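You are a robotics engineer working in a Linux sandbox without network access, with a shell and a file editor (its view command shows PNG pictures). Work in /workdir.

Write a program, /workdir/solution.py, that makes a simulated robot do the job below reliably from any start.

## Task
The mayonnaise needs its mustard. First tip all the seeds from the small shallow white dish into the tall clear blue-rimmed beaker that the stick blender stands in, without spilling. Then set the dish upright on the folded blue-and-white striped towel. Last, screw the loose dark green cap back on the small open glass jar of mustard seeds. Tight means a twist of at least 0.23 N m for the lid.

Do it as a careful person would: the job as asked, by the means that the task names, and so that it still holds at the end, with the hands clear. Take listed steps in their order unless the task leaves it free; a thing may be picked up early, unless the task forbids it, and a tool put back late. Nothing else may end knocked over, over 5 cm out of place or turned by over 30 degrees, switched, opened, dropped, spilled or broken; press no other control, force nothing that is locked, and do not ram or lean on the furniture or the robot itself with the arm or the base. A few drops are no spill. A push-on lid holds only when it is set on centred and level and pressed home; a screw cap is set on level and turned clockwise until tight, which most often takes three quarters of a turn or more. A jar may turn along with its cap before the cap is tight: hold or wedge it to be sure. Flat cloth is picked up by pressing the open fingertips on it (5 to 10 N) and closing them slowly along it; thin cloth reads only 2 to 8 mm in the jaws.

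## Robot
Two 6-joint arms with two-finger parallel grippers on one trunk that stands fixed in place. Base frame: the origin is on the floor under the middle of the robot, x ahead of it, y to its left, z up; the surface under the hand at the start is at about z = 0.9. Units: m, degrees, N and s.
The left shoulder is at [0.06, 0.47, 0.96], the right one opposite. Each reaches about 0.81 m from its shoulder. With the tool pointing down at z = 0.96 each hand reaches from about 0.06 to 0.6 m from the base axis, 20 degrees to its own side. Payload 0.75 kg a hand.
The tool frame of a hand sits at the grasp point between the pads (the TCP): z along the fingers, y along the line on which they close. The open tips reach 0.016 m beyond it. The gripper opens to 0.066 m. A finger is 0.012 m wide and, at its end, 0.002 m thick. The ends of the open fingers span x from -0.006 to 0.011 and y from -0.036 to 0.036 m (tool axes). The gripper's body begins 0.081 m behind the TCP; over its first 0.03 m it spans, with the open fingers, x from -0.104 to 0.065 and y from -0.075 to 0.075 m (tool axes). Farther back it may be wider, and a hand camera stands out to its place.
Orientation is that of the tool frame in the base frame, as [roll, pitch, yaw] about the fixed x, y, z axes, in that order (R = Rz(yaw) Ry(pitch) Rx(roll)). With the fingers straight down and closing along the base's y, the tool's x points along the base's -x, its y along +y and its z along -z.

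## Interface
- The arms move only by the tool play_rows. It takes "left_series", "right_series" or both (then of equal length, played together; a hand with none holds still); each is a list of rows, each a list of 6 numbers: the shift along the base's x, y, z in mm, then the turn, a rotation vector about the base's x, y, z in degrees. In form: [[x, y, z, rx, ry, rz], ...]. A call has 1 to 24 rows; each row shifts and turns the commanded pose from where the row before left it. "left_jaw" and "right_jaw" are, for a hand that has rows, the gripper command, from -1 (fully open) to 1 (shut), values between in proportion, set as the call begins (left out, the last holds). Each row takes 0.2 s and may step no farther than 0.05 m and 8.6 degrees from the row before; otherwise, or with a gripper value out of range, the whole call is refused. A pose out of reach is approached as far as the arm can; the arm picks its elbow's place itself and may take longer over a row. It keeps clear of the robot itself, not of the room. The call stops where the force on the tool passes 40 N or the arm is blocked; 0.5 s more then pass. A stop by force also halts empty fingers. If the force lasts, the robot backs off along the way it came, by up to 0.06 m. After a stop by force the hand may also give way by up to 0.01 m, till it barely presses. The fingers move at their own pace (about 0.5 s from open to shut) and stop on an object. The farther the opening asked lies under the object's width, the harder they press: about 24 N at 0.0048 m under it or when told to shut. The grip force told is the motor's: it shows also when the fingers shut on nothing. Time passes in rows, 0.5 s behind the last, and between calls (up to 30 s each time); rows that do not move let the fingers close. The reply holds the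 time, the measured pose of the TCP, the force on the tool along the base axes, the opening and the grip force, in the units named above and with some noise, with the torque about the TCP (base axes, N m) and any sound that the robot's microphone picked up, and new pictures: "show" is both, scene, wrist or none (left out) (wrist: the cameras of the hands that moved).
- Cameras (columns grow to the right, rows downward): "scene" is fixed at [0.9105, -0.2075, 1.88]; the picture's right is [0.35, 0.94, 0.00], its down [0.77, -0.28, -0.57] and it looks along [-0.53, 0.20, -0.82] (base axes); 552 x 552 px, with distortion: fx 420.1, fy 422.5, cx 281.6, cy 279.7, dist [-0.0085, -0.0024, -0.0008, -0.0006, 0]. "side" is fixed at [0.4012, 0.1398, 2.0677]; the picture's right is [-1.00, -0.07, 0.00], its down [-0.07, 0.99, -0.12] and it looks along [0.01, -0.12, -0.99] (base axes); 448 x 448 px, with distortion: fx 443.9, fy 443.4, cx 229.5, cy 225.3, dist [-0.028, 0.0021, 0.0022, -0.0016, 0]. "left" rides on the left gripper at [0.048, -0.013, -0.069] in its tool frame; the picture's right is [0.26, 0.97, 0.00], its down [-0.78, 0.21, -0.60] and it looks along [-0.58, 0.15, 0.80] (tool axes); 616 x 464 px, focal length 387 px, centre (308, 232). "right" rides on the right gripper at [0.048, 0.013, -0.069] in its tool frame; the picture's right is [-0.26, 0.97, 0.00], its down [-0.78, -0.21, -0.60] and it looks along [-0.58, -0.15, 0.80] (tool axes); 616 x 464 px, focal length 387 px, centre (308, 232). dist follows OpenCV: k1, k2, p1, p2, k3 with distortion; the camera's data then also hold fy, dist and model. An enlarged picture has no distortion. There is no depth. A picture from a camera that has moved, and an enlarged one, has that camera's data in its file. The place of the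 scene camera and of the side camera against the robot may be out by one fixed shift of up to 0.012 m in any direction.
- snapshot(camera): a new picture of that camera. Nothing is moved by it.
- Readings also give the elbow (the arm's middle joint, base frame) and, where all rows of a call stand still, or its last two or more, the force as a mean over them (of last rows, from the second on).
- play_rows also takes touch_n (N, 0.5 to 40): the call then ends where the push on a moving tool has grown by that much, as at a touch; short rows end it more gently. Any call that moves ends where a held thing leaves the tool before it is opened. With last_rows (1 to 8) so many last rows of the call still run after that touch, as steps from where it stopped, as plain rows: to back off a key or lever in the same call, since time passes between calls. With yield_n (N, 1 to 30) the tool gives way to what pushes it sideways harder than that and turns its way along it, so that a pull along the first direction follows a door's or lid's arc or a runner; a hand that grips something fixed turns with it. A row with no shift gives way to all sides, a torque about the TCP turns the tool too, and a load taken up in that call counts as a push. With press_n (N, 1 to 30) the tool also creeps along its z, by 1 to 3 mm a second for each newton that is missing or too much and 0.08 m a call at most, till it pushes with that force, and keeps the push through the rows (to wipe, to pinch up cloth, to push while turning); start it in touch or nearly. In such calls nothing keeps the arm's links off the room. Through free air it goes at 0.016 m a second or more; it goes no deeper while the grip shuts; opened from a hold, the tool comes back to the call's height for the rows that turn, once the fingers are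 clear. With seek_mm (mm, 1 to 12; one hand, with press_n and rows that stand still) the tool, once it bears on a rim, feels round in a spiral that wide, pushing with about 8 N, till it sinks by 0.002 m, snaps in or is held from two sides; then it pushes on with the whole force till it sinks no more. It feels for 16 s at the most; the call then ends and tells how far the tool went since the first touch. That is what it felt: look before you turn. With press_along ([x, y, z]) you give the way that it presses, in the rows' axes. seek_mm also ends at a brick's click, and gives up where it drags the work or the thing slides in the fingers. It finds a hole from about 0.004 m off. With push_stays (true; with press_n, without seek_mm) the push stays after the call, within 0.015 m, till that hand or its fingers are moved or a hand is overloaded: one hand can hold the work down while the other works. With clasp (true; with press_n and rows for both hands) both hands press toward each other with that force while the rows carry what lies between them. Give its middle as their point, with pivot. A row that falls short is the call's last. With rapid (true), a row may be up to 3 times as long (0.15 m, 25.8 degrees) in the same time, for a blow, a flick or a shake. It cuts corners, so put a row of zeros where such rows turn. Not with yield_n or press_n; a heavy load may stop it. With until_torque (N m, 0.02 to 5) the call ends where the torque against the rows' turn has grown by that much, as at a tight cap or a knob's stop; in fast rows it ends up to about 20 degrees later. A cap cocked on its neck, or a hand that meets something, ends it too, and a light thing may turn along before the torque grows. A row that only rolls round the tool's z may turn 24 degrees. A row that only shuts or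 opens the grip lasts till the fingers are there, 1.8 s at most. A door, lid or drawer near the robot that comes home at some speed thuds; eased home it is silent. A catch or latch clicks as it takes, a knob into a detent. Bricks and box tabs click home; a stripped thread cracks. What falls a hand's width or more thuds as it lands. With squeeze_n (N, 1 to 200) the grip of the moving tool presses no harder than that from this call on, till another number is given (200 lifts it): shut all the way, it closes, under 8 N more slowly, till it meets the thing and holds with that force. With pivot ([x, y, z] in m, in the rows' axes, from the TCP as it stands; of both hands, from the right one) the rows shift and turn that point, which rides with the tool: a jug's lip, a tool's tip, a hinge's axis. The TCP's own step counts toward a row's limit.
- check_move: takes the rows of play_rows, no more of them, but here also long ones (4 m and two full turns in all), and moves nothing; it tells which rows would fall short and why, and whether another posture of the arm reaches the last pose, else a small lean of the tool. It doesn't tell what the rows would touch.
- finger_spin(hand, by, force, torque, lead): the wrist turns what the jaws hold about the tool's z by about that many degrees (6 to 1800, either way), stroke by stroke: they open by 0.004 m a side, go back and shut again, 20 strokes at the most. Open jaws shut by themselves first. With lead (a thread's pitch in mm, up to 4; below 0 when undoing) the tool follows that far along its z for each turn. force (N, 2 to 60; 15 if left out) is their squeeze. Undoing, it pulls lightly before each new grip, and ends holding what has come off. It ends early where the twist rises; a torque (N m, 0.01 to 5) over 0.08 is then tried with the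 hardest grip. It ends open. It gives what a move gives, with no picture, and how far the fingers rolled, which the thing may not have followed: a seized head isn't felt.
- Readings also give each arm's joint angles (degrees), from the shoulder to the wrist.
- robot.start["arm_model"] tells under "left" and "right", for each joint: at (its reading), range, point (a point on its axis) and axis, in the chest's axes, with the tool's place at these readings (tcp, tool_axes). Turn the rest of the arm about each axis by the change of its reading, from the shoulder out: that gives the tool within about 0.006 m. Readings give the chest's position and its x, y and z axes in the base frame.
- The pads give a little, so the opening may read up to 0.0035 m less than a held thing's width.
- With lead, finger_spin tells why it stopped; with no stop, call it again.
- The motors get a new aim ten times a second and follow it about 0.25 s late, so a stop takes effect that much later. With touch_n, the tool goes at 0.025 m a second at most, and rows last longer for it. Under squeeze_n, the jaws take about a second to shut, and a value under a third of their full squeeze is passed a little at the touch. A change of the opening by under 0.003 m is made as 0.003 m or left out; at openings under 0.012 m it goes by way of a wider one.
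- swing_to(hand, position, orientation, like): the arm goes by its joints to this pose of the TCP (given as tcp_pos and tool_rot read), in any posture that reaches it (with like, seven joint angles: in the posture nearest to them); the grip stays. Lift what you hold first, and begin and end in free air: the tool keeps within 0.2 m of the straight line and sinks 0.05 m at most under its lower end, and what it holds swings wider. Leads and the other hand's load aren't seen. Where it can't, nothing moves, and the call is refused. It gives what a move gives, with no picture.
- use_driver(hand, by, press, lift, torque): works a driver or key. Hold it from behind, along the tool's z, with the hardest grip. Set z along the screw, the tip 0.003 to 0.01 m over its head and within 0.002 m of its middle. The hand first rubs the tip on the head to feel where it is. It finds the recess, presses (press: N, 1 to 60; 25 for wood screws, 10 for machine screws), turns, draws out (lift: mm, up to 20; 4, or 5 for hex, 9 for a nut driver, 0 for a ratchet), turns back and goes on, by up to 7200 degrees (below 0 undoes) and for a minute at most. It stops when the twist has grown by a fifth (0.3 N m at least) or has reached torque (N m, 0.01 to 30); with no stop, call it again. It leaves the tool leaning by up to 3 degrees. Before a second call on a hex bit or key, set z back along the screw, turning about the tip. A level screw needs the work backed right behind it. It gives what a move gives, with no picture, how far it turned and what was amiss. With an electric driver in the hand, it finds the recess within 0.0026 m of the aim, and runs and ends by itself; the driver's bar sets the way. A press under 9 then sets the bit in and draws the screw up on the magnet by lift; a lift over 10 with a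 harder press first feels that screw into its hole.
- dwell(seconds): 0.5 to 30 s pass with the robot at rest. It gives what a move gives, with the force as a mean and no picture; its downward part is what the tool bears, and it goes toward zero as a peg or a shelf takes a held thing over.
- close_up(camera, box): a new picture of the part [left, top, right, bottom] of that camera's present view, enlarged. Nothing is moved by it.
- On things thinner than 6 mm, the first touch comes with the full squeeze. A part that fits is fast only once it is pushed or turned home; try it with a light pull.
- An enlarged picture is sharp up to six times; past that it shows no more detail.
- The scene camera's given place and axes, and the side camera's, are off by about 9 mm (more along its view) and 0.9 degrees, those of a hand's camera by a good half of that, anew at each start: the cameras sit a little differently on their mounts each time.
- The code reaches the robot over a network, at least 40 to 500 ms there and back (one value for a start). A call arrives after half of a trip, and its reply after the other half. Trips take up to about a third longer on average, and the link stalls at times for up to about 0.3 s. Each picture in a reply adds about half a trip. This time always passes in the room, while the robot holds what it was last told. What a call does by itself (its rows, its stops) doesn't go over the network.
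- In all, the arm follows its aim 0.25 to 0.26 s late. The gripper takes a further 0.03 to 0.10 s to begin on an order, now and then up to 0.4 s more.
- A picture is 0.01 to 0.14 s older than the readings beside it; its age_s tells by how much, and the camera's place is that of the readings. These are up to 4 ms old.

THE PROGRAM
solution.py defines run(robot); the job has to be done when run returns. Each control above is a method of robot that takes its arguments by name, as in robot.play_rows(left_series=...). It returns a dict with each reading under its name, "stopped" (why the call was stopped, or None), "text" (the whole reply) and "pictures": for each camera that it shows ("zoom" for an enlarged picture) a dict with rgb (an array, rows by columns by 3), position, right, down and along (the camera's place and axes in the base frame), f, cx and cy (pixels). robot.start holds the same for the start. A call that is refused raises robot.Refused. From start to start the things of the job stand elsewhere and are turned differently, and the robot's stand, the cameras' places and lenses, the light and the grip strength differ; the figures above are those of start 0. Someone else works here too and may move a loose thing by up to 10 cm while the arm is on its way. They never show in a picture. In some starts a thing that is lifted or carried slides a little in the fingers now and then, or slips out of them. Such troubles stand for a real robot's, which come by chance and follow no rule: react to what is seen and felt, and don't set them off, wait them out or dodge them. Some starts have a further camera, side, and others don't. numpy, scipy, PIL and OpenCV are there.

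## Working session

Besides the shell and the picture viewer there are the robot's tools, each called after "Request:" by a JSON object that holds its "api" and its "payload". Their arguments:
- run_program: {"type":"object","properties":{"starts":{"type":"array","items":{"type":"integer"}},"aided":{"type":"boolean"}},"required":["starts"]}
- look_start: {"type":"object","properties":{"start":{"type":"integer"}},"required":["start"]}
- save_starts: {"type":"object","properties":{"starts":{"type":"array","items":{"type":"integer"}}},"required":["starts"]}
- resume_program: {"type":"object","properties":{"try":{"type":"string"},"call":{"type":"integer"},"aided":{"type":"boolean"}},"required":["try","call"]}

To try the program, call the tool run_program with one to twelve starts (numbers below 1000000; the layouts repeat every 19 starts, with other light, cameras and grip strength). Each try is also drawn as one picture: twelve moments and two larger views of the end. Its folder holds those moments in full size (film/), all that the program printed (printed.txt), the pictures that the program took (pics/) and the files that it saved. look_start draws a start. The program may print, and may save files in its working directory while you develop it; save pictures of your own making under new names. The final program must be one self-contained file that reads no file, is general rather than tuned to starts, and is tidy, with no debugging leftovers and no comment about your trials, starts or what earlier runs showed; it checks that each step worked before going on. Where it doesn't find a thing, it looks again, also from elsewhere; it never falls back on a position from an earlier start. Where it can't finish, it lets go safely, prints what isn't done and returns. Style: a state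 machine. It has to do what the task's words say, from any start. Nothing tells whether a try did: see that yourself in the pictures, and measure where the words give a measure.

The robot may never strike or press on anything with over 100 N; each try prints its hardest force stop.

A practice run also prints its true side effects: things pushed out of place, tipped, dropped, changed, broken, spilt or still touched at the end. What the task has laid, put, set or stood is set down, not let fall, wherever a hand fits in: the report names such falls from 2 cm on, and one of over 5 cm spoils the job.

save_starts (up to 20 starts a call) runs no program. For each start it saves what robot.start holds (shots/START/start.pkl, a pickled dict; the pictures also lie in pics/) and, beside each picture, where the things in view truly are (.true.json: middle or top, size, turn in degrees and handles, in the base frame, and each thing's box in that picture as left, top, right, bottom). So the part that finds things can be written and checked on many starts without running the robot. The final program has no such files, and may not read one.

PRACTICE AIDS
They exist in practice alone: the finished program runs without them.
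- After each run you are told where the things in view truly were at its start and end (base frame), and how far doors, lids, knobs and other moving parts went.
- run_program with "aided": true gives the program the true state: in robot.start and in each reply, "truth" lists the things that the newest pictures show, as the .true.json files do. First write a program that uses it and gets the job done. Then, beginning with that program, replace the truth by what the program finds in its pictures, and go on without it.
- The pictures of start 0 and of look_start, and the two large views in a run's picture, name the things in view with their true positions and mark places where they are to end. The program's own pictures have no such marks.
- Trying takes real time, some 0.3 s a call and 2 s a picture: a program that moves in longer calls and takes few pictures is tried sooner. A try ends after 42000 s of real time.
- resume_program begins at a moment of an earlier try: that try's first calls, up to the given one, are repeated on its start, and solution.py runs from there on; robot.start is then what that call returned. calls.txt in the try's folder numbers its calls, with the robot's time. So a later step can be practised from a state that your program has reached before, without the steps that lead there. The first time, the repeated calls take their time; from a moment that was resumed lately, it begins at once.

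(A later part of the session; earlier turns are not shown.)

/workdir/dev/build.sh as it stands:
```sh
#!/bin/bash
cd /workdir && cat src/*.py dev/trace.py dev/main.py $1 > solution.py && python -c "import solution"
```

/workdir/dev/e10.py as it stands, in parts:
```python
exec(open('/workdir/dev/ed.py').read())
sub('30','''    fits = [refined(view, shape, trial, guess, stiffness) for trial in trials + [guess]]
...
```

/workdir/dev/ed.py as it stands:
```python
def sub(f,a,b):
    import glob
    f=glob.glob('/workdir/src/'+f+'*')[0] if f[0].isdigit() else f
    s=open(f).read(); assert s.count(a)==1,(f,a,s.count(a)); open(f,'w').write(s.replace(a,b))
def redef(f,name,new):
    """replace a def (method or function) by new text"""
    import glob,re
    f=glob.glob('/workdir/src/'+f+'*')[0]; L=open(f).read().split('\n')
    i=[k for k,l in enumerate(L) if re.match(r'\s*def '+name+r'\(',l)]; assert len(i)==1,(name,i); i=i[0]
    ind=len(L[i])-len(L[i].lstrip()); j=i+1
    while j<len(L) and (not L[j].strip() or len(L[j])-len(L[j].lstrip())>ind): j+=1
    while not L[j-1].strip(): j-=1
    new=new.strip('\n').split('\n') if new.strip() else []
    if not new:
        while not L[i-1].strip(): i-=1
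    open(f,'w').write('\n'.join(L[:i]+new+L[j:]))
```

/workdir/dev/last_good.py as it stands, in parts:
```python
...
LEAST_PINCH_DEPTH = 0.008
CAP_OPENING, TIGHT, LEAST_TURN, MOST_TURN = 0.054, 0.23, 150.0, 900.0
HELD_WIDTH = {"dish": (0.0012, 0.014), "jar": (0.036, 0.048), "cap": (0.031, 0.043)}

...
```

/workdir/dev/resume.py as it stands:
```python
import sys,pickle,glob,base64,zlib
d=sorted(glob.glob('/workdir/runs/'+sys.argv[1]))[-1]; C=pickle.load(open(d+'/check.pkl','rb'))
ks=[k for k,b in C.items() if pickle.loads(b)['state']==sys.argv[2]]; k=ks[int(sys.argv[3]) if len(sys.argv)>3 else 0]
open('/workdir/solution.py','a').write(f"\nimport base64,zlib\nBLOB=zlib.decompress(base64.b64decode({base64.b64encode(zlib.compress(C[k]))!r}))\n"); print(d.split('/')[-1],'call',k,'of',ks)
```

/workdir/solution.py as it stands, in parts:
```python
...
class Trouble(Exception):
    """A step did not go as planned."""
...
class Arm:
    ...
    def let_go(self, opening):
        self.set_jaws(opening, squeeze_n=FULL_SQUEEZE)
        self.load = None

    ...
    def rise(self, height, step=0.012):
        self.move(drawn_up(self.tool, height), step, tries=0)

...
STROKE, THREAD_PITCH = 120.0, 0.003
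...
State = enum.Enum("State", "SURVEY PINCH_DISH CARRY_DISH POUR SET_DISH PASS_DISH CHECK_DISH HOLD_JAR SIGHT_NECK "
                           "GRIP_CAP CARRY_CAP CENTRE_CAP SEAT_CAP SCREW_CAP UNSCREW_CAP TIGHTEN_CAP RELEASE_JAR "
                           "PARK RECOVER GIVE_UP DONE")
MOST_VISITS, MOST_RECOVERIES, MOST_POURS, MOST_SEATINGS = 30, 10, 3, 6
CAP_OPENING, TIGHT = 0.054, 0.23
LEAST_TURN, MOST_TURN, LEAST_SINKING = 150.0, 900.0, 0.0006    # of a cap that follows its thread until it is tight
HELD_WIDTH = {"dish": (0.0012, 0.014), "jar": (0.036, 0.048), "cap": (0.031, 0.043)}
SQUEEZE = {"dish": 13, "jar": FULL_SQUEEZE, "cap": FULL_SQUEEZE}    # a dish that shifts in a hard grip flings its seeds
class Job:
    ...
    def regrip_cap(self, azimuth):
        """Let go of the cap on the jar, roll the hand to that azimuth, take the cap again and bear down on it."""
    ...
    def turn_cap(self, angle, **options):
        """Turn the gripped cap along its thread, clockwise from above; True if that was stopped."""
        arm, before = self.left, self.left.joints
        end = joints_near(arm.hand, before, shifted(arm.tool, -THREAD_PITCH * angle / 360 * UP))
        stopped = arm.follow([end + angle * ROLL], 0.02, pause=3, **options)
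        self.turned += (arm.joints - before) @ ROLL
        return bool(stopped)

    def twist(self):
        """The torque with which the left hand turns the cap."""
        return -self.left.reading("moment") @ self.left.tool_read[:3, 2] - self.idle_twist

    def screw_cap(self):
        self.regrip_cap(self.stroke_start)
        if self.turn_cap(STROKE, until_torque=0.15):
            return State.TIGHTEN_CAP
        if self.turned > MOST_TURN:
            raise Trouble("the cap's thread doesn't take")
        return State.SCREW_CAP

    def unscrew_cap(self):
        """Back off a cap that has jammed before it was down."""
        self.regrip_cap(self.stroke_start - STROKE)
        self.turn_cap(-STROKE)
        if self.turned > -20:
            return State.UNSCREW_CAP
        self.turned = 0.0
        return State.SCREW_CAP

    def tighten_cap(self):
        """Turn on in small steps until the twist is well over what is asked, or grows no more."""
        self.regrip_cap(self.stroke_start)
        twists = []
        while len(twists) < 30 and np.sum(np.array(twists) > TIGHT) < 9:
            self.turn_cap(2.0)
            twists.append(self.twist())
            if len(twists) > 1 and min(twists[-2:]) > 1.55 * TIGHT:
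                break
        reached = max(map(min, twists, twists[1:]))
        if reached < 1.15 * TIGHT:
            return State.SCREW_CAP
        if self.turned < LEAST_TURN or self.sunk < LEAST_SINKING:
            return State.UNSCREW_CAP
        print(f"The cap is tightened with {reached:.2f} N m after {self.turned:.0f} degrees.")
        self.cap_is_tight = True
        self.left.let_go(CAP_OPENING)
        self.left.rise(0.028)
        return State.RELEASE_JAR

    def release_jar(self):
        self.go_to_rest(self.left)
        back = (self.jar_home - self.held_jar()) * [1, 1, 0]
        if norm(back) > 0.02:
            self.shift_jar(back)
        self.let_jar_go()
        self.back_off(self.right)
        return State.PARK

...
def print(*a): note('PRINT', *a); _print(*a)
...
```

```bash
cd /workdir; cat dev/n.sh; head -70 runs/030_start53/notes.txt | cut -c1-210
```

```text
#!/bin/bash
# n.sh run [from [to]] : notes without the routine sightings
sed -n "/${2:-SURVEY}/,/${3:-XXXX}/p" /workdir/runs/$1/notes.txt | grep -v "^\[[0-9]*\] \(see.*chi [0-9]*$\|  no\|mount\)" | cut -c1-${W:-190}
[0] RESUMED; extra calls 3
[0] ===== TIGHTEN_CAP t 313.000
[3] on jar m0.91 s1.00 [ 0.5 -0.6 91.8] tilt 1.5 turned 242 sunk 0.0 | true [ 4.  2. 91.] tilt 0 rel yaw 11 jar yaw 131 tilt 0 z 0.95
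[9] twist 0.27(10,133) 0.51(11,132) 0.48(11,131)
[11] ===== UNSCREW_CAP t 333.600
[14] on jar m0.84 s0.98 [ 0.5 -1.3 88.9] tilt 1.3 turned 246 sunk -2.8 | true [ 5.  2. 92.] tilt 0 rel yaw 11 jar yaw 131 tilt 0 z 0.95
[23] ===== UNSCREW_CAP t 362.900
[26] not on jar m0.59 s1.00 [-8.4 -6.9 94.9] tilt 15.1 turned 127 sunk -2.7 | true [ 0. 13. 91.] tilt 11 rel yaw 11 jar yaw -124 tilt 11 z 0.952
[26] PRINT UNSCREW_CAP: the cap doesn't show on the jar
[26] ===== RECOVER t 369.300
[37] ===== HOLD_JAR t 397.700
[41]   no jar right m0.57 s1.00 c0.01 [2.5 5.5] 0
[41]   no jar right m0.60 s1.00 c0.01 [2.5 5.5] 
[43]   no jar scene m0.72 s1.00 c0.15 [-12.3   8.7] 
[44]   no jar scene m0.74 s1.00 c0.15 [-12.7   9. ] 
[46]   no jar side m0.99 s0.88 c0.00 [-1.6 -0.8] 
[48]   no jar left m0.22 s0.22 c0.00 [ 2.1 23.8] 
[50]   no jar scene m0.72 s1.00 c0.15 [-12.6   9. ] 
[51]   no jar scene m0.73 s1.00 c0.15 [-12.6   9. ] 
[53]   no jar side m0.99 s0.88 c0.00 [-1.6 -0.8] 
[55]   no jar left m0.65 s1.00 c0.04 [-7.1  5.5] 
[55]   no jar left m0.67 s1.00 c0.04 [-6.8  5.4] 
[57]   no jar scene m0.12 s0.24 c0.00 [-20.2   8.2] 
[59]   no jar side m0.98 s0.87 c0.00 [-1.5 -1. ] 
[61]   no jar left m0.13 s0.31 c0.00 [ 0.4 39.6] 
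[63]   no jar scene m0.72 s1.00 c0.15 [-12.5   8.8] 
[64]   no jar scene m0.74 s1.00 c0.15 [-12.6   9. ] 
[66]   no jar side m0.98 s0.87 c0.00 [-1.5 -1. ] 
[68]   no jar left m0.00 s0.00 c0.00 [11.6 28.1] 
[70]   no jar scene m0.71 s1.00 c0.15 [-12.5   8.9] 
[71]   no jar scene m0.74 s1.00 c0.15 [-12.7   9.1] 
[73]   no jar side m0.98 s0.88 c0.00 [-1.4 -1.1] 
[76] see jar right m0.73 s1.00 c0.82 [4.3 0.1] chi 4
[80]   no jar right m0.63 s1.00 c0.12 [ -5.3 -10.9] 
[82]   no jar scene m0.70 s1.00 c0.15 [-11.6   8.3] 
[83]   no jar scene m0.73 s1.00 c0.15 [-12.5   9.1] 
[85]   no jar side m0.98 s1.00 c0.00 [ 0.1 -9. ] chi 96
[87]   no jar left m0.00 s0.00 c0.00 [4.3 0.1] 
[89]   no jar scene m0.73 s1.00 c0.15 [-11.5   8.2] 
[90]   no jar scene m0.74 s1.00 c0.15 [-12.5   9.1] 
[92]   no jar side m0.99 s1.00 c0.00 [ 0.1 -9. ] chi 96
[94] see jar left m0.67 s1.00 c0.13 [ 1.9 -1.1] chi 16
[96]   no jar right m0.60 s1.00 c0.38 [0.3 0.4] 
[98]   no jar scene m0.05 s0.27 c0.00 [ -6.4 -46.4] 
[100]   no jar side m0.99 s1.00 c0.00 [ 0.2 -9. ] chi 97
[102]   no jar left m0.00 s0.00 c0.00 [ 1.9 -1.1] 
[104]   no jar scene m0.73 s1.00 c0.15 [-11.1   7.9] 
[105]   no jar scene m0.75 s1.00 c0.15 [-12.4   9. ] 
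[107]   no jar side m0.99 s1.00 c0.00 [ 0.2 -9. ] chi 97
[109] see jar left m0.68 s1.00 c0.08 [ 2.5 -2.6] chi 10
[109] PRINT HOLD_JAR: the right hand gets no good look at the jar
[109] ===== RECOVER t 477.400
[116] ===== HOLD_JAR t 496.700
[118]   no jar right m0.59 s1.00 c0.00 [12.9  9.5] 
[120]   no jar scene m0.73 s1.00 c0.15 [-11.2   8.4] 
[121]   no jar scene m0.75 s1.00 c0.15 [-12.    8.9] 
[123]   no jar side m0.99 s1.00 c0.00 [ 0.4 -9. ] chi 96
[125]   no jar left m0.00 s0.00 c0.00 [ 2.5 -2.6] 
[127]   no jar scene m0.70 s1.00 c0.15 [-11.1   8.3] 
[128]   no jar scene m0.74 s1.00 c0.15 [-12.2   9.2] 
[130]   no jar side m0.99 s1.00 c0.00 [ 0.4 -9. ] chi 96
[132] see jar left m0.68 s1.00 c0.06 [ 3.2 -3.8] chi 6
[134]   no jar right m0.56 s1.00 c0.00 [13.4 10.4] 
[136]   no jar scene m0.12 s0.36 c0.00 [ -8.5 -52.7] 
[138]   no jar side m0.99 s1.00 c0.00 [ 0.5 -8.9] chi 97
[140]   no jar left m0.00 s0.00 c0.00 [ 3.2 -3.8] 
[142]   no jar scene m0.74 s1.00 c0.15 [-10.7   8.1] 
[143]   no jar scene m0.74 s1.00 c0.15 [-11.9   9. ] 
[145]   no jar side m0.98 s1.00 c0.00 [ 0.5 -8.9] chi 97
[147] see jar left m0.68 s1.00 c0.07 [ 4.7 -4.9] chi 6
```

```bash
cd /workdir; dev/n.sh 030_start53 '^\[147\]' | head -90 | cut -c1-180; grep -n "SHAPES" src/*.py | head -40; sed -n 1,75p src/30_outline.py
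```

```text
[166] PRINT HOLD_JAR: the right hand gets no good look at the jar
[166] ===== RECOVER t 540.300
[172] ===== HOLD_JAR t 556.600
[179] see jar right m0.62 s1.00 c0.00 [-6.6 -2.4] chi 44 MOVED
[188] line up jar
[192] line up jar
[196] PRINT HOLD_JAR: the jar isn't where the right hand was to take it
[196] ===== RECOVER t 585.100
[203] ===== HOLD_JAR t 602.500
[259] PRINT HOLD_JAR: the right hand gets no good look at the jar
[259] ===== RECOVER t 644.900
[265] ===== HOLD_JAR t 662.400
[317] PRINT HOLD_JAR: the right hand gets no good look at the jar
[317] ===== RECOVER t 702.400
[323] ===== HOLD_JAR t 720.500
[369] line up jar
[378] line up jar
[387] jar in hand m0.80 [ 5.4 -3.5  6.3]
[394] jar in hand m0.80 [-4.1 -3.3 -3.2]
[395] ===== SIGHT_NECK t 810.500
[399] PRINT SIGHT_NECK: the left hand has no room over the jar
[399] ===== RECOVER t 810.500
[401] ===== SIGHT_NECK t 815.800
[405] PRINT SIGHT_NECK: the left hand has no room over the jar
[405] ===== RECOVER t 815.800
[407] ===== SIGHT_NECK t 821.100
[415] on jar m0.90 s1.00 [-2.7 -0.2 79.4] tilt 1.1 turned 127 sunk -2.7 | true [-3.  3. 93.] tilt 0 rel yaw 11 jar yaw -124 tilt 0 z 0.95
[415] ===== SCREW_CAP t 832.300
[418] on jar m0.89 s1.00 [ 0.3 -0.3 89. ] tilt 1.2 turned 127 sunk -2.7 | true [-3.  3. 93.] tilt 0 rel yaw 11 jar yaw -124 tilt 0 z 0.95
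[427] STOPPED play_rows stopped in row 3 (left hand): the torque grew by the amount asked; the commanded pose is now the measured one
[427] ===== TIGHTEN_CAP t 854.900
[430] on jar m0.91 s1.00 [-0.7  1.4 88.9] tilt 1.6 turned 128 sunk -2.7 | true [-3.  4. 93.] tilt 0 rel yaw 11 jar yaw -125 tilt 0 z 0.95
[438] twist 0.45(11,-124) 0.27(11,-127) 0.38(10,-128) 0.32(11,-131) 0.33(11,-133) 0.33(11,-135) 0.42(11,-136) 0.62(11,-138)
[445] ===== UNSCREW_CAP t 886.700
[448] on jar m0.92 s1.00 [-1.4 -2.6 89. ] tilt 0.2 turned 142 sunk -2.6 | true [-1.  5. 93.] tilt 1 rel yaw 10 jar yaw -137 tilt 2 z 0.95
[456] ===== UNSCREW_CAP t 914.200
[459] not on jar m0.10 s0.87 [ 7.2  1.  97.6] tilt 3.8 turned 22 sunk -2.7 | true [ 1. 12. 92.] tilt 19 rel yaw 10 jar yaw -16 tilt 19 z 0.952
[459] PRINT UNSCREW_CAP: the cap doesn't show on the jar
[459] ===== RECOVER t 920.600
[462] ===== SIGHT_NECK t 926.700
[466] PRINT SIGHT_NECK: the left hand has no room over the jar
[466] ===== RECOVER t 926.700
[469] ===== SIGHT_NECK t 933.900
[473] PRINT SIGHT_NECK: the left hand has no room over the jar
[473] ===== GIVE_UP t 933.900
[482] PRINT Done: tipping all the seeds into the beaker.
[482] PRINT Done: setting the dish on the towel.
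[482] PRINT Not done: screwing the cap tight.
[485] END 
   dish [0.334, -0.109, 0.932] yaw -143 tilt 0 
   jar [0.368, 0.153, 0.921] yaw -29 tilt 90 
   cap [0.394, 0.199, 0.926] yaw -29 tilt 90 
   beaker [0.643, 0.278, 0.977] yaw -90 tilt 0 
   towel [0.341, -0.114, 0.908] yaw -62 tilt 0
src/30_outline.py:230:SHAPES = {
src/70_eyes.py:65:            fit = fitted(view, SHAPES[name], pose([*guess[:2], world.counter_z + world.support(name, guess)]), doubt)
src/70_eyes.py:90:            places.insert(0, foot_at_height(view, fitted(view, SHAPES[name], pose(last), 0.12, 1.0), 0.02, last[2]))
src/70_eyes.py:113:            view.hide_hull(SHAPES[arm.load.name].body(self.tool_of(view) @ arm.load.frame))
src/70_eyes.py:121:        fit = fitted_in_hand(view, SHAPES[name], taken, pinch, *PLAY[name])
src/70_eyes.py:127:                other = fitted(view, SHAPES[name], guess, 0.012, 8.0)
src/70_eyes.py:142:        fit = best_of(fitted(view, SHAPES["jar"], tool @ guess, doubt, 3.0)
src/70_eyes.py:155:        view.hide_hull(apply(jar, SHAPES["jar"].parts[1][0]), 3)
src/70_eyes.py:162:        fit = best_of(fitted(view, SHAPES["cap"], guess, 0.01, lean) for lean in (3.5, 8.0))
src/70_eyes.py:167:        fits = {view: fitted(view, SHAPES["jar"], self.world.frames["jar"], 0.012, 0.2) for view in views}
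src/75_plans.py:55:    return max(-apply(inverse(load.taken) @ load.frame, SHAPES["dish"].parts[0][0])[:, 2].min(), 0.006)
src/75_plans.py:66:    aim = aim + back + (SHAPES["beaker"].height + rise + hang)[..., None] * UP
src/80_job.py:94:            expected = apply(inverse(arm.tool), self.world.place(name) + SHAPES[name].height / 2 * UP)
src/80_job.py:97:            if norm(apply(arm.tool, expected) - SHAPES[name].height / 2 * UP - self.world.place(name)) < 0.004:
src/80_job.py:524:        level = pose(apply(cap, SHAPES["cap"].height / 2 * UP) - SHAPES["cap"].height / 2 * UP)
# --------------------------------------------------------------------------------------
# Outline fitting: the pose of a round thing of known size from one picture
# --------------------------------------------------------------------------------------


class Edge(enum.IntEnum):
    OUTER = 0       # the outermost edge of any colour
    TEAL = 1        # dark green inside
    AMBER = 2       # mustard-coloured inside
    BRIGHTER = 3    # brighter outside than inside
    DARKER = 4      # darker outside than inside
    BLUE_LINE = 5   # a thin blue line


class Shape:
    """A solid of revolution: convex parts as (profile, edge), lines as (radius, height, edge, arc)."""

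    def __init__(self, radius, height, parts=(), lines=(), is_amber=False):
        self.radius, self.height, self.lines, self.is_amber = radius, height, lines, is_amber
        self.parts = [(np.vstack([ring(r, z, 72) for r, z in profile]), edge) for profile, edge in parts]

    def body(self, frame, count=24):
        return apply(frame, np.vstack([ring(self.radius, z, count) for z in (0, self.height)]))

    def outline(self, view, frame):
        """Points of the outline in the thing's own frame, their normals in the picture, their edges."""
        spacing = self.radius / 14 * view.scale_at(frame[:3, 3])
        hulls, pieces = [], []
        for cloud, _ in self.parts:
            pixels = view.project(apply(frame, cloud)).astype(np.float32)
            order = cv2.convexHull(pixels, returnPoints=False).ravel()
            order = np.r_[order, order[0]]
            hulls.append((cloud[order], pixels[order]))
        for (corners, pixels), (_, edge) in zip(hulls, self.parts):
            steps = np.diff(pixels, axis=0)
            lengths = np.r_[0, np.cumsum(norm(steps))]
            at = np.linspace(0, lengths[-1], int(np.clip(lengths[-1] / spacing, 30, 200)), endpoint=False)
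            points = np.column_stack([np.interp(at, lengths, c) for c in corners.T])
            normals = unit(steps[np.searchsorted(lengths[:-1], at, "right") - 1])[:, ::-1] * [1, -1]
            others = [hull for _, hull in hulls if hull is not pixels]
            bare = [all(cv2.pointPolygonTest(hull, tuple(p), False) < 0 for hull in others)
                    for p in view.project(apply(frame, points))]
            pieces.append((points[bare], normals[bare], edge))
        eye = apply(inverse(frame), view.frame[:3, 3])
        for radius, height, edge, arc in self.lines:
            points = ring(radius, height, 80)
            pixels = view.project(apply(frame, points))
            normals = unit(np.roll(pixels, -1, 0) - np.roll(pixels, 1, 0))[:, ::-1] * [1, -1]
            normals *= np.sign(np.sum(normals * (pixels - pixels.mean(0))))
            facing = points[:, :2] @ eye[:2] / radius - radius > 0.1 * norm(eye)
            shown = {"all": np.full(80, True), "top": np.full(80, eye[2] > height), "near": facing,
                     "near top": facing & (eye[2] > height)}[arc]
            pieces.append((points[shown], normals[shown], edge))
        return (np.vstack([p for p, _, _ in pieces]), np.vstack([n for _, n, _ in pieces]),
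                np.concatenate([np.full(len(p), edge) for p, _, edge in pieces]))


def edge_channel(view, edge):
    """The channel that grows outward across this kind of edge, and a slope that counts as clear."""
    if edge == Edge.TEAL:
        return view.colour[..., 0] - np.maximum(view.teal, 0), 0.025
    if edge == Edge.AMBER:
        return -np.maximum(view.amber, 0), 0.015
    if edge == Edge.BRIGHTER:
        return view.grey, 0.008
    return -view.grey, 0.006


def edge_field(view, edge, sigma):
    """Two layers whose mix, by an outline's normal, tells how well the edge shows at each pixel."""
    def slopes(image):
        image = 1.3 * (blurred(image, sigma) - blurred(image, 4 * sigma))
        return cv2.Sobel(image, -1, 1, 0) * sigma / 8, cv2.Sobel(image, -1, 0, 1) * sigma / 8

    if edge == Edge.BLUE_LINE:
```

```bash
cd /workdir; python - <<'E'
exec(open('dev/ed.py').read())
sub('80','''CAP_OPENING, TIGHT = 0.054, 0.23
LEAST_TURN, MOST_TURN, LEAST_SINKING = 150.0, 900.0, 0.0006    # of a cap that follows its thread until it is tight
''','''CAP_OPENING, TIGHT, LEAST_TURN, MOST_TURN = 0.054, 0.23, 150.0, 900.0
''')
redef('80','screw_cap','''
    def cap_rides_high(self):
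        """Whether the cap has failed to sink along its thread while it was turned."""
        return self.sunk < THREAD_PITCH * min(self.turned / 360, 0.7) - 0.003

    def screw_cap(self):
        self.regrip_cap(self.stroke_start)
        if self.cap_rides_high():
            return State.UNSCREW_CAP
        if self.turn_cap(STROKE, until_torque=0.15):
            return State.TIGHTEN_CAP
        if self.turned > MOST_TURN:
            raise Trouble("the cap's thread doesn't take")
        return State.SCREW_CAP
''')
redef('80','unscrew_cap','''
    def unscrew_cap(self):
        """Back off a cap that has gone on crooked. If it is stuck, turning on would wrench the jar from its hold."""
        self.regrip_cap(self.stroke_start - STROKE)
        self.turn_cap(-15)
        if -self.twist() > TIGHT + 2 * self.idle_twist:
            print("The cap is stuck before it is down.")
            return State.RELEASE_JAR
        self.turn_cap(15 - STROKE)
        if self.turned > -20:
            return State.UNSCREW_CAP
        self.turned = 0.0
        return State.SCREW_CAP
''')
redef('80','tighten_cap','''
    def tighten_cap(self):
        """Turn on in small steps until the twist is well over what is asked, or grows no more."""
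        self.regrip_cap(self.stroke_start)
        if self.cap_rides_high():
            return State.UNSCREW_CAP
        twists = []
        while len(twists) < 30 and np.sum(np.array(twists) > TIGHT) < 9:
            self.turn_cap(2.0)
            twists.append(self.twist())
            if len(twists) > 1 and min(twists[-2:]) > 1.55 * TIGHT:
                break
        reached = max(map(min, twists, twists[1:]))
        if reached < 1.15 * TIGHT:
            return State.SCREW_CAP
        if self.turned < LEAST_TURN:
            return State.UNSCREW_CAP
        print(f"The cap is tightened with {reached:.2f} N m; it has turned by {self.turned:.0f} degrees "
              f"and sunk by {1000 * self.sunk:.1f} mm.")
        self.cap_is_tight = True
        return State.RELEASE_JAR
''')
sub('80','''    def release_jar(self):
''','''    def release_jar(self):
        if self.left.load is not None:
            self.left.let_go(CAP_OPENING)
            self.left.rise(0.028)
''')
E
dev/build.sh; python dev/resume.py 029_start53 SCREW_CAP 2; python -c "import ast;ast.parse(open('/workdir/solution.py').read());print('ok')"
```

```text
029_start53 call 176 of [154, 166, 176]
ok
```

Request:
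{"api": "resume_program", "payload": {"try": "029_start53", "call": 176, "aided": true}}

```text
start 53: the program ran to its end; ended at 438 s after 69 calls; force stops 0; side effects: none; picture: runs/031_start53/film.png
truly, at the start (base frame, m): dish of mustard seeds middle [0.452, 0.158, 0.915], turned -171.0 degrees; blending beaker middle [0.643, 0.278, 0.977], turned -90.0 degrees; folded tea towel middle [0.341, -0.114, 0.908], turned -62.0 degrees; mustard seed jar middle [0.357, 0.16, 0.95], turned 128.0 degrees; lid middle [0.42, 0.25, 0.909], turned -90.0 degrees; top drawer middle [0.479, 0.365, 0.78], slid to 0.0 (shut 0.0, open 0.475); blender turbo key middle [0.695, 0.296, 1.203], slid to -0.0 (shut 0.0, open 0.002); blender shaft middle [0.67, 0.287, 1.0], turned -70.0 degrees; blender on key middle [0.701, 0.298, 1.227], slid to -0.0 (shut 0.0, open 0.002); stick blender middle [0.719, 0.304, 1.171], turned -70.0 degrees; pestle middle [0.63, -0.62, 0.919], turned -10.0 degrees
truly, at the end (base frame, m): dish of mustard seeds middle [0.334, -0.109, 0.932], turned -143.0 degrees; blending beaker middle [0.643, 0.278, 0.977], turned -90.0 degrees; folded tea towel middle [0.341, -0.114, 0.908], turned -62.0 degrees; mustard seed jar middle [0.356, 0.161, 0.95], turned 130.0 degrees; lid middle [0.356, 0.161, 0.995], turned -127.0 degrees; blender turbo key middle [0.695, 0.296, 1.203], slid to -0.0 (shut 0.0, open 0.002); top drawer middle [0.479, 0.365, 0.78], slid to 0.0 (shut 0.0, open 0.475); blender on key middle [0.701, 0.298, 1.227], slid to -0.0 (shut 0.0, open 0.002); blender shaft middle [0.67, 0.287, 1.0], turned -70.0 degrees; stick blender middle [0.719, 0.304, 1.171], turned -70.0 degrees; pestle middle [0.63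, -0.62, 0.919], turned -10.0 degrees
truly, parts that move: top drawer slides from 0 (shut) to 475 (open) mm: 0 at the start, 0 to 0 on the way, 0 at the end; blender turbo key slides from 0 (shut) to 2 (open) mm: -0 at the start, -0 to -0 on the way, -0 at the end; blender on key slides from 0 (shut) to 2 (open) mm: -0 at the start, -0 to -0 on the way, -0 at the end; speed dial turns from 0 (shut) to 160 (open) degrees: 0 at the start, 0 to 0 on the way, 0 at the end; socket switch turns from -9 (shut) to 9 (open) degrees: 9 at the start, 9 to 9 on the way, 9 at the end; second drawer slides from 0 (shut) to 475 (open) mm: 0 at the start, 0 to 0 on the way, 0 at the end; double base unit drawer slides from 0 (shut) to 475 (open) mm: 0 at the start, 0 to 0 on the way, 0 at the end; third drawer slides from 0 (shut) to 475 (open) mm: 0 at the start, 0 to 0 on the way, 0 at the end
The cap is tightened with 0.38 N m; it has turned by 505 degrees and sunk by 3.3 mm.
Done: tipping all the seeds into the beaker.
Done: setting the dish on the towel.
Done: screwing the cap tight.
```

```bash
cd /workdir; dev/n.sh 031_start53 RESUMED | head -50
```

```text
[0] RESUMED; extra calls 3
[0] ===== SCREW_CAP t 296.600
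[3] on jar m1.00 s1.00 [-0.2  0.1 88.6] tilt 1.1 turned 240 sunk 0.0 | true [ 0.  1. 89.] tilt 1 rel yaw 6 jar yaw 130 tilt 1 z 0.95
[13] ===== SCREW_CAP t 331.600
[16] on jar m0.98 s1.00 [-1.  -0.1 87.4] tilt 1.0 turned 361 sunk 0.4 | true [ 0.  0. 87.] tilt 0 rel yaw -114 jar yaw 130 tilt 0 z 0.95
[26] ===== SCREW_CAP t 364.100
[29] on jar m0.99 s1.00 [-0.3  0.4 87.8] tilt 1.1 turned 481 sunk 1.9 | true [ 0.  0. 86.] tilt 0 rel yaw 127 jar yaw 130 tilt 0 z 0.95
[36] STOPPED play_rows stopped in row 5 (left hand): the torque grew by the amount asked; the commanded pose is now the measured one
[36] ===== TIGHTEN_CAP t 385.400
[39] on jar m0.95 s1.00 [-0.1 -0.3 88.8] tilt 0.9 turned 492 sunk 3.1 | true [ 0.  0. 86.] tilt 0 rel yaw 115 jar yaw 130 tilt 0 z 0.95
[45] twist 0.24(114,130) 0.27(112,130) 0.28(110,130) 0.32(108,130) 0.35(106,130) 0.38(104,130) 0.44(103,130)
[51] PRINT The cap is tightened with 0.38 N m; it has turned by 505 degrees and sunk by 3.3 mm.
[51] ===== RELEASE_JAR t 412.400
[57] ===== PARK t 426.600
[63] PRINT Done: tipping all the seeds into the beaker.
[63] PRINT Done: setting the dish on the towel.
[63] PRINT Done: screwing the cap tight.
[66] END 
   dish [0.334, -0.109, 0.932] yaw -143 tilt 0 
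   jar [0.356, 0.161, 0.95] yaw 130 tilt 0 
   cap [0.356, 0.161, 0.995] yaw -127 tilt 0 
   beaker [0.643, 0.278, 0.977] yaw -90 tilt 0 
   towel [0.341, -0.114, 0.908] yaw -62 tilt 0
```

Request:
{"api": "resume_program", "payload": {"try": "029_start53", "call": 177, "aided": true}}

```text
start 53: the program ran to its end; ended at 369 s after 37 calls; force stops 0; side effects: none; picture: runs/032_start53/film.png
truly, at the start (base frame, m): dish of mustard seeds middle [0.452, 0.158, 0.915], turned -171.0 degrees; blending beaker middle [0.643, 0.278, 0.977], turned -90.0 degrees; folded tea towel middle [0.341, -0.114, 0.908], turned -62.0 degrees; mustard seed jar middle [0.357, 0.16, 0.95], turned 128.0 degrees; lid middle [0.42, 0.25, 0.909], turned -90.0 degrees; top drawer middle [0.479, 0.365, 0.78], slid to 0.0 (shut 0.0, open 0.475); blender turbo key middle [0.695, 0.296, 1.203], slid to -0.0 (shut 0.0, open 0.002); blender shaft middle [0.67, 0.287, 1.0], turned -70.0 degrees; blender on key middle [0.701, 0.298, 1.227], slid to -0.0 (shut 0.0, open 0.002); stick blender middle [0.719, 0.304, 1.171], turned -70.0 degrees; pestle middle [0.63, -0.62, 0.919], turned -10.0 degrees
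truly, at the end (base frame, m): dish of mustard seeds middle [0.334, -0.109, 0.932], turned -143.0 degrees; blending beaker middle [0.643, 0.278, 0.977], turned -90.0 degrees; folded tea towel middle [0.341, -0.114, 0.908], turned -62.0 degrees; mustard seed jar middle [0.356, 0.159, 0.95], turned 143.0 degrees; lid middle [0.36, 0.162, 1.001], turned 153.0 degrees; top drawer middle [0.479, 0.365, 0.78], slid to 0.0 (shut 0.0, open 0.475); blender turbo key middle [0.695, 0.296, 1.203], slid to -0.0 (shut 0.0, open 0.002); blender shaft middle [0.67, 0.287, 1.0], turned -70.0 degrees; blender on key middle [0.701, 0.298, 1.227], slid to -0.0 (shut 0.0, open 0.002); pestle middle [0.63, -0.62, 0.919], turned -10.0 degrees; stick blender middle [0.719, 0.304, 1.171], turned -70.0 degrees
truly, parts that move: top drawer slides from 0 (shut) to 475 (open) mm: 0 at the start, 0 to 0 on the way, 0 at the end; blender turbo key slides from 0 (shut) to 2 (open) mm: -0 at the start, -0 to -0 on the way, -0 at the end; blender on key slides from 0 (shut) to 2 (open) mm: -0 at the start, -0 to -0 on the way, -0 at the end; second drawer slides from 0 (shut) to 475 (open) mm: 0 at the start, 0 to 0 on the way, 0 at the end; double base unit drawer slides from 0 (shut) to 475 (open) mm: 0 at the start, 0 to 0 on the way, 0 at the end
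The cap is stuck before it is down.
Done: tipping all the seeds into the beaker.
Done: setting the dish on the towel.
Not done: screwing the cap tight.
```

```bash
cd /workdir; dev/n.sh 032_start53 RESUMED | head -40
```

```text
[0] RESUMED; extra calls 3
[0] ===== SCREW_CAP t 296.600
[3] on jar m0.94 s0.92 [ 4.1  2.  91.6] tilt 1.3 turned 240 sunk 0.0 | true [ 5.  2. 91.] tilt 0 rel yaw 11 jar yaw 130 tilt 0 z 0.95
[8] ===== UNSCREW_CAP t 317.300
[11] on jar m0.82 s1.00 [ 0.3 -0.7 88.7] tilt 1.4 turned 240 sunk -2.6 | true [ 5.  2. 92.] tilt 0 rel yaw 10 jar yaw 131 tilt 0 z 0.95
[19] twist -0.35(11,143)
[19] PRINT The cap is stuck before it is down.
[19] ===== RELEASE_JAR t 341.300
[25] ===== PARK t 357.300
[31] PRINT Done: tipping all the seeds into the beaker.
[31] PRINT Done: setting the dish on the towel.
[31] PRINT Not done: screwing the cap tight.
[34] END 
   dish [0.334, -0.109, 0.932] yaw -143 tilt 0 
   jar [0.356, 0.159, 0.95] yaw 143 tilt 0 
   cap [0.36, 0.162, 1.001] yaw 153 tilt 0 
   beaker [0.643, 0.278, 0.977] yaw -90 tilt 0 
   towel [0.341, -0.114, 0.908] yaw -62 tilt 0
```

```bash
cd /workdir; for d in runs/02[1-49]_*; do grep -B1 -m1 "===== SCREW_CAP" $d/notes.txt | head -1 | cut -c1-60 | tr '\n' ' '; grep -m1 "] on jar" $d/notes.txt | cut -c1-60; done | head -40; dev/n.sh 029_start50 | grep -v "held\|cap at\|mouth" | head -60 | cut -c1-170
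```

```text
[195] cap at [ 0.  -0.8 90.2] m0.89 tilt 0 in hand [ 3.3 -0. [198] on jar m0.90 s1.00 [ 0.6  0.5 88.8] tilt 0.9 turned 0 
[170] cap at [-0.9 -0.2 88. ] m0.99 tilt 1 in hand [ 4.  -0. [184] on jar m0.96 s1.00 [ 2.5  5.1 88.7] tilt 6.3 turned 0 
[157] cap at [-0.4  0.2 91. ] m0.97 tilt 0 in hand [ 3.3  0. [160] on jar m0.96 s1.00 [ 0.1  0.1 91.2] tilt 0.7 turned 0 
[175] cap at [ 1.3 -0.5 89.5] m1.00 tilt 0 in hand [ 2.9  0. [178] on jar m0.97 s1.00 [-0.6 -0.  89.6] tilt 0.5 turned 0 
[152] cap at [-0.4 -0.1 88.6] m0.87 tilt 1 in hand [ 1.8 -0. [155] on jar m0.88 s1.00 [ 0.9  0.1 88.5] tilt 1.2 turned 0 
[146] cap at [-0.8  0.2 88.9] m0.97 tilt 0 in hand [ 1.9  0. [149] on jar m0.95 s1.00 [-0.1 -0.  88.9] tilt 0.2 turned 0 
[175] cap at [-0.9 -0.8 88.4] m0.97 tilt 0 in hand [-0.1  0. [178] on jar m0.98 s1.00 [ 0.2  0.  88.2] tilt 0.6 turned 0 
[358] cap at [-0.3 -0.  88.4] m0.83 tilt 0 in hand [ 2.  -0. [361] on jar m0.88 s1.00 [ 0.3  0.  88.5] tilt 0.9 turned 0 
[200] cap at [-0.2  0.7 88.3] m0.97 tilt 0 in hand [ 2.9  0. [203] on jar m0.98 s1.00 [ 0.3 -0.3 88.4] tilt 0.8 turned 0 
[210] cap at [ 0.2  0.3 89.2] m0.98 tilt 1 in hand [ 1.6  0. [213] on jar m0.97 s1.00 [-0.  -0.  89.6] tilt 0.9 turned 0 
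[180] cap at [ 1.2  0.3 89.8] m0.95 tilt 0 in hand [ 2.1  0. [183] on jar m0.95 s0.99 [-1.7  0.4 90.2] tilt 0.7 turned 0 
[169] cap at [-0.1 -0.9 89. ] m0.95 tilt 0 in hand [ 1.9  0. [172] on jar m0.97 s1.00 [ 0.4 -0.4 89.1] tilt 0.6 turned 0 
[184] cap at [-0.3  0.1 88.6] m0.90 tilt 1 in hand [-0.   0. [187] on jar m0.99 s1.00 [ 0.4 -0.9 88.3] tilt 1.4 turned 0 
[149] cap at [-0.  -0.2 89.1] m0.97 tilt 0 in hand [ 2.2  0. [152] on jar m0.98 s1.00 [ 0.2  0.1 89.3] tilt 0.8 turned 0 
[156] cap at [-0.7 -0.2 89.1] m0.99 tilt 0 in hand [ 2.6 -0. [159] on jar m0.97 s1.00 [ 0.3 -0.2 89. ] tilt 0.4 turned 0 
[178] cap at [-0.1 -0.4 89.2] m0.88 tilt 1 in hand [ 0.8  0. [181] on jar m0.90 s1.00 [ 0.2  0.7 89.5] tilt 1.5 turned 0 
[163] cap at [ 0.1 -0.2 88.4] m0.96 tilt 0 in hand [ 0.5  0. [166] on jar m0.98 s1.00 [ 0.4 -0.2 88.2] tilt 0.7 turned 0 
[200] cap at [-1.   0.2 88.1] m1.00 tilt 0 in hand [ 1.8  0. [203] on jar m0.99 s1.00 [ 0.2 -0.2 88.5] tilt 0.6 turned 0 
[232] cap at [-0.2 -0.9 88.3] m0.99 tilt 1 in hand [ 2.5 -0. [235] on jar m0.96 s0.94 [ 0.5  2.8 89.1] tilt 3.4 turned 0 
[176] cap at [ 0.3  0.5 89.6] m0.89 tilt 0 in hand [ 2.4  0. [179] on jar m0.90 s1.00 [-0.6  0.3 89.7] tilt 1.1 turned 0 
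[154] cap at [ 0.3  0.3 88.4] m0.97 tilt 1 in hand [ 2.2  0. [157] on jar m0.95 s0.99 [ 0.2 -0.1 88.5] tilt 0.8 turned 0 
[183] cap at [-0.2  0.1 89.9] m1.00 tilt 0 in hand [ 2.   0. [186] on jar m1.00 s0.99 [-0.   0.2 89.1] tilt 0.9 turned 0 
[134] cap at [ 0.4  0.1 88.8] m0.99 tilt 0 in hand [ 2.7  0. [137] on jar m0.97 s1.00 [-0.1  0.2 88.6] tilt 0.6 turned 0 
[202] cap at [ 0.2  0.4 88.5] m0.96 tilt 0 in hand [ 1.3 -0. [205] on jar m0.97 s1.00 [ 0.1 -0.6 88.6] tilt 0.2 turned 0 
[183] cap at [-0.1  0.3 89.5] m0.96 tilt 0 in hand [ 2.9 -0. [186] on jar m0.98 s1.00 [-0.1 -0.2 89.2] tilt 0.5 turned 0 
[209] cap at [ 0.6 -0.4 89.3] m0.97 tilt 0 in hand [ 1.7  0. [212] on jar m0.97 s1.00 [-0.3  0.5 88.7] tilt 1.4 turned 0 
[0] ===== SURVEY t 0.000
[28] ===== PINCH_DISH t 25.500
[34] line up dish
[43] ===== CARRY_DISH t 51.000
[54] ===== POUR t 60.800
[61] seeds left 0.000
[61] ===== SET_DISH t 82.000
[73] ===== CHECK_DISH t 101.200
[79] ===== HOLD_JAR t 112.600
[87] line up jar
[90] line up jar
[99] jar in hand m0.80 [-8.4 -5.8  9.6]
[113] jar in hand m0.92 [  3.   -0.1 -13.5]
[114] ===== SIGHT_NECK t 177.200
[116] PRINT SIGHT_NECK: the left hand has no room over the jar
[116] ===== RECOVER t 177.200
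[124] ===== HOLD_JAR t 196.400
[132] line up jar
[134] line up jar
[144] jar in hand m0.92 [ 3.1  0.5 -3.1]
[157] jar in hand m0.93 [0.8 0.1 0.9]
[158] ===== SIGHT_NECK t 259.000
[167] not on jar m0.65 s1.00 [ 3.9  3.8 77.3] tilt 8.8 turned 0 
[173] neck [0.3688 0.092  0.8997] counter 0.8998 m0.80 s0.68 [ 0.3 -0.6 -0.1] m0.93 s0.61 [-0.  -0.1  0. ] m0.92 s0.70 [-0.4  1.1  0.7]
[173] twist 0.04
[173] ===== GRIP_CAP t 278.400
[178] line up cap
[188] ===== CARRY_CAP t 301.400
[191] ===== CENTRE_CAP t 309.000
[196] ===== SEAT_CAP t 314.600
[200] ===== SCREW_CAP t 320.000
[203] on jar m0.99 s1.00 [ 0.2 -0.2 88.5] tilt 0.6 turned 0 
[209] ===== SCREW_CAP t 340.200
[212] on jar m0.98 s1.00 [ 0.7 -0.3 87.4] tilt 1.4 turned 120 
[218] ===== SCREW_CAP t 364.300
[221] on jar m0.97 s1.00 [ 1.7 -1.3 85.8] tilt 0.5 turned 239 
[227] STOPPED play_rows stopped in row 5 (left hand): the torque grew by the amount asked; the commanded pose is now the measured one
[227] ===== TIGHTEN_CAP t 383.200
[230] on jar m0.97 s1.00 [ 1.7 -1.2 85.7] tilt 0.4 turned 251 
[236] twist 0.24 0.28 0.31 0.34 0.36 0.39
[241] PRINT The cap is tightened with 0.36 N m after 261 degrees.
[243] ===== RELEASE_JAR t 410.900
[253] ===== PARK t 433.300
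[259] see dish scene m0.98 s1.00 c0.00 [ 0.391 -0.223  0.916] chi 1 MOVED
[261] ===== PINCH_DISH t 441.000
[267] ===== PINCH_DISH t 463.200
[272] line up dish
[281] ===== SET_DISH t 487.000
[283] see towel scene m0.77 s0.55 c0.34 [ 0.39  -0.223  0.9  ] chi 0 MOVED
[291] ===== CHECK_DISH t 499.800
[296] ===== PARK t 508.500
[299] PRINT Done: tipping all the seeds into the beaker.
[299] PRINT Done: setting the dish on the towel.
[299] PRINT Done: screwing the cap tight.
[302] END
```

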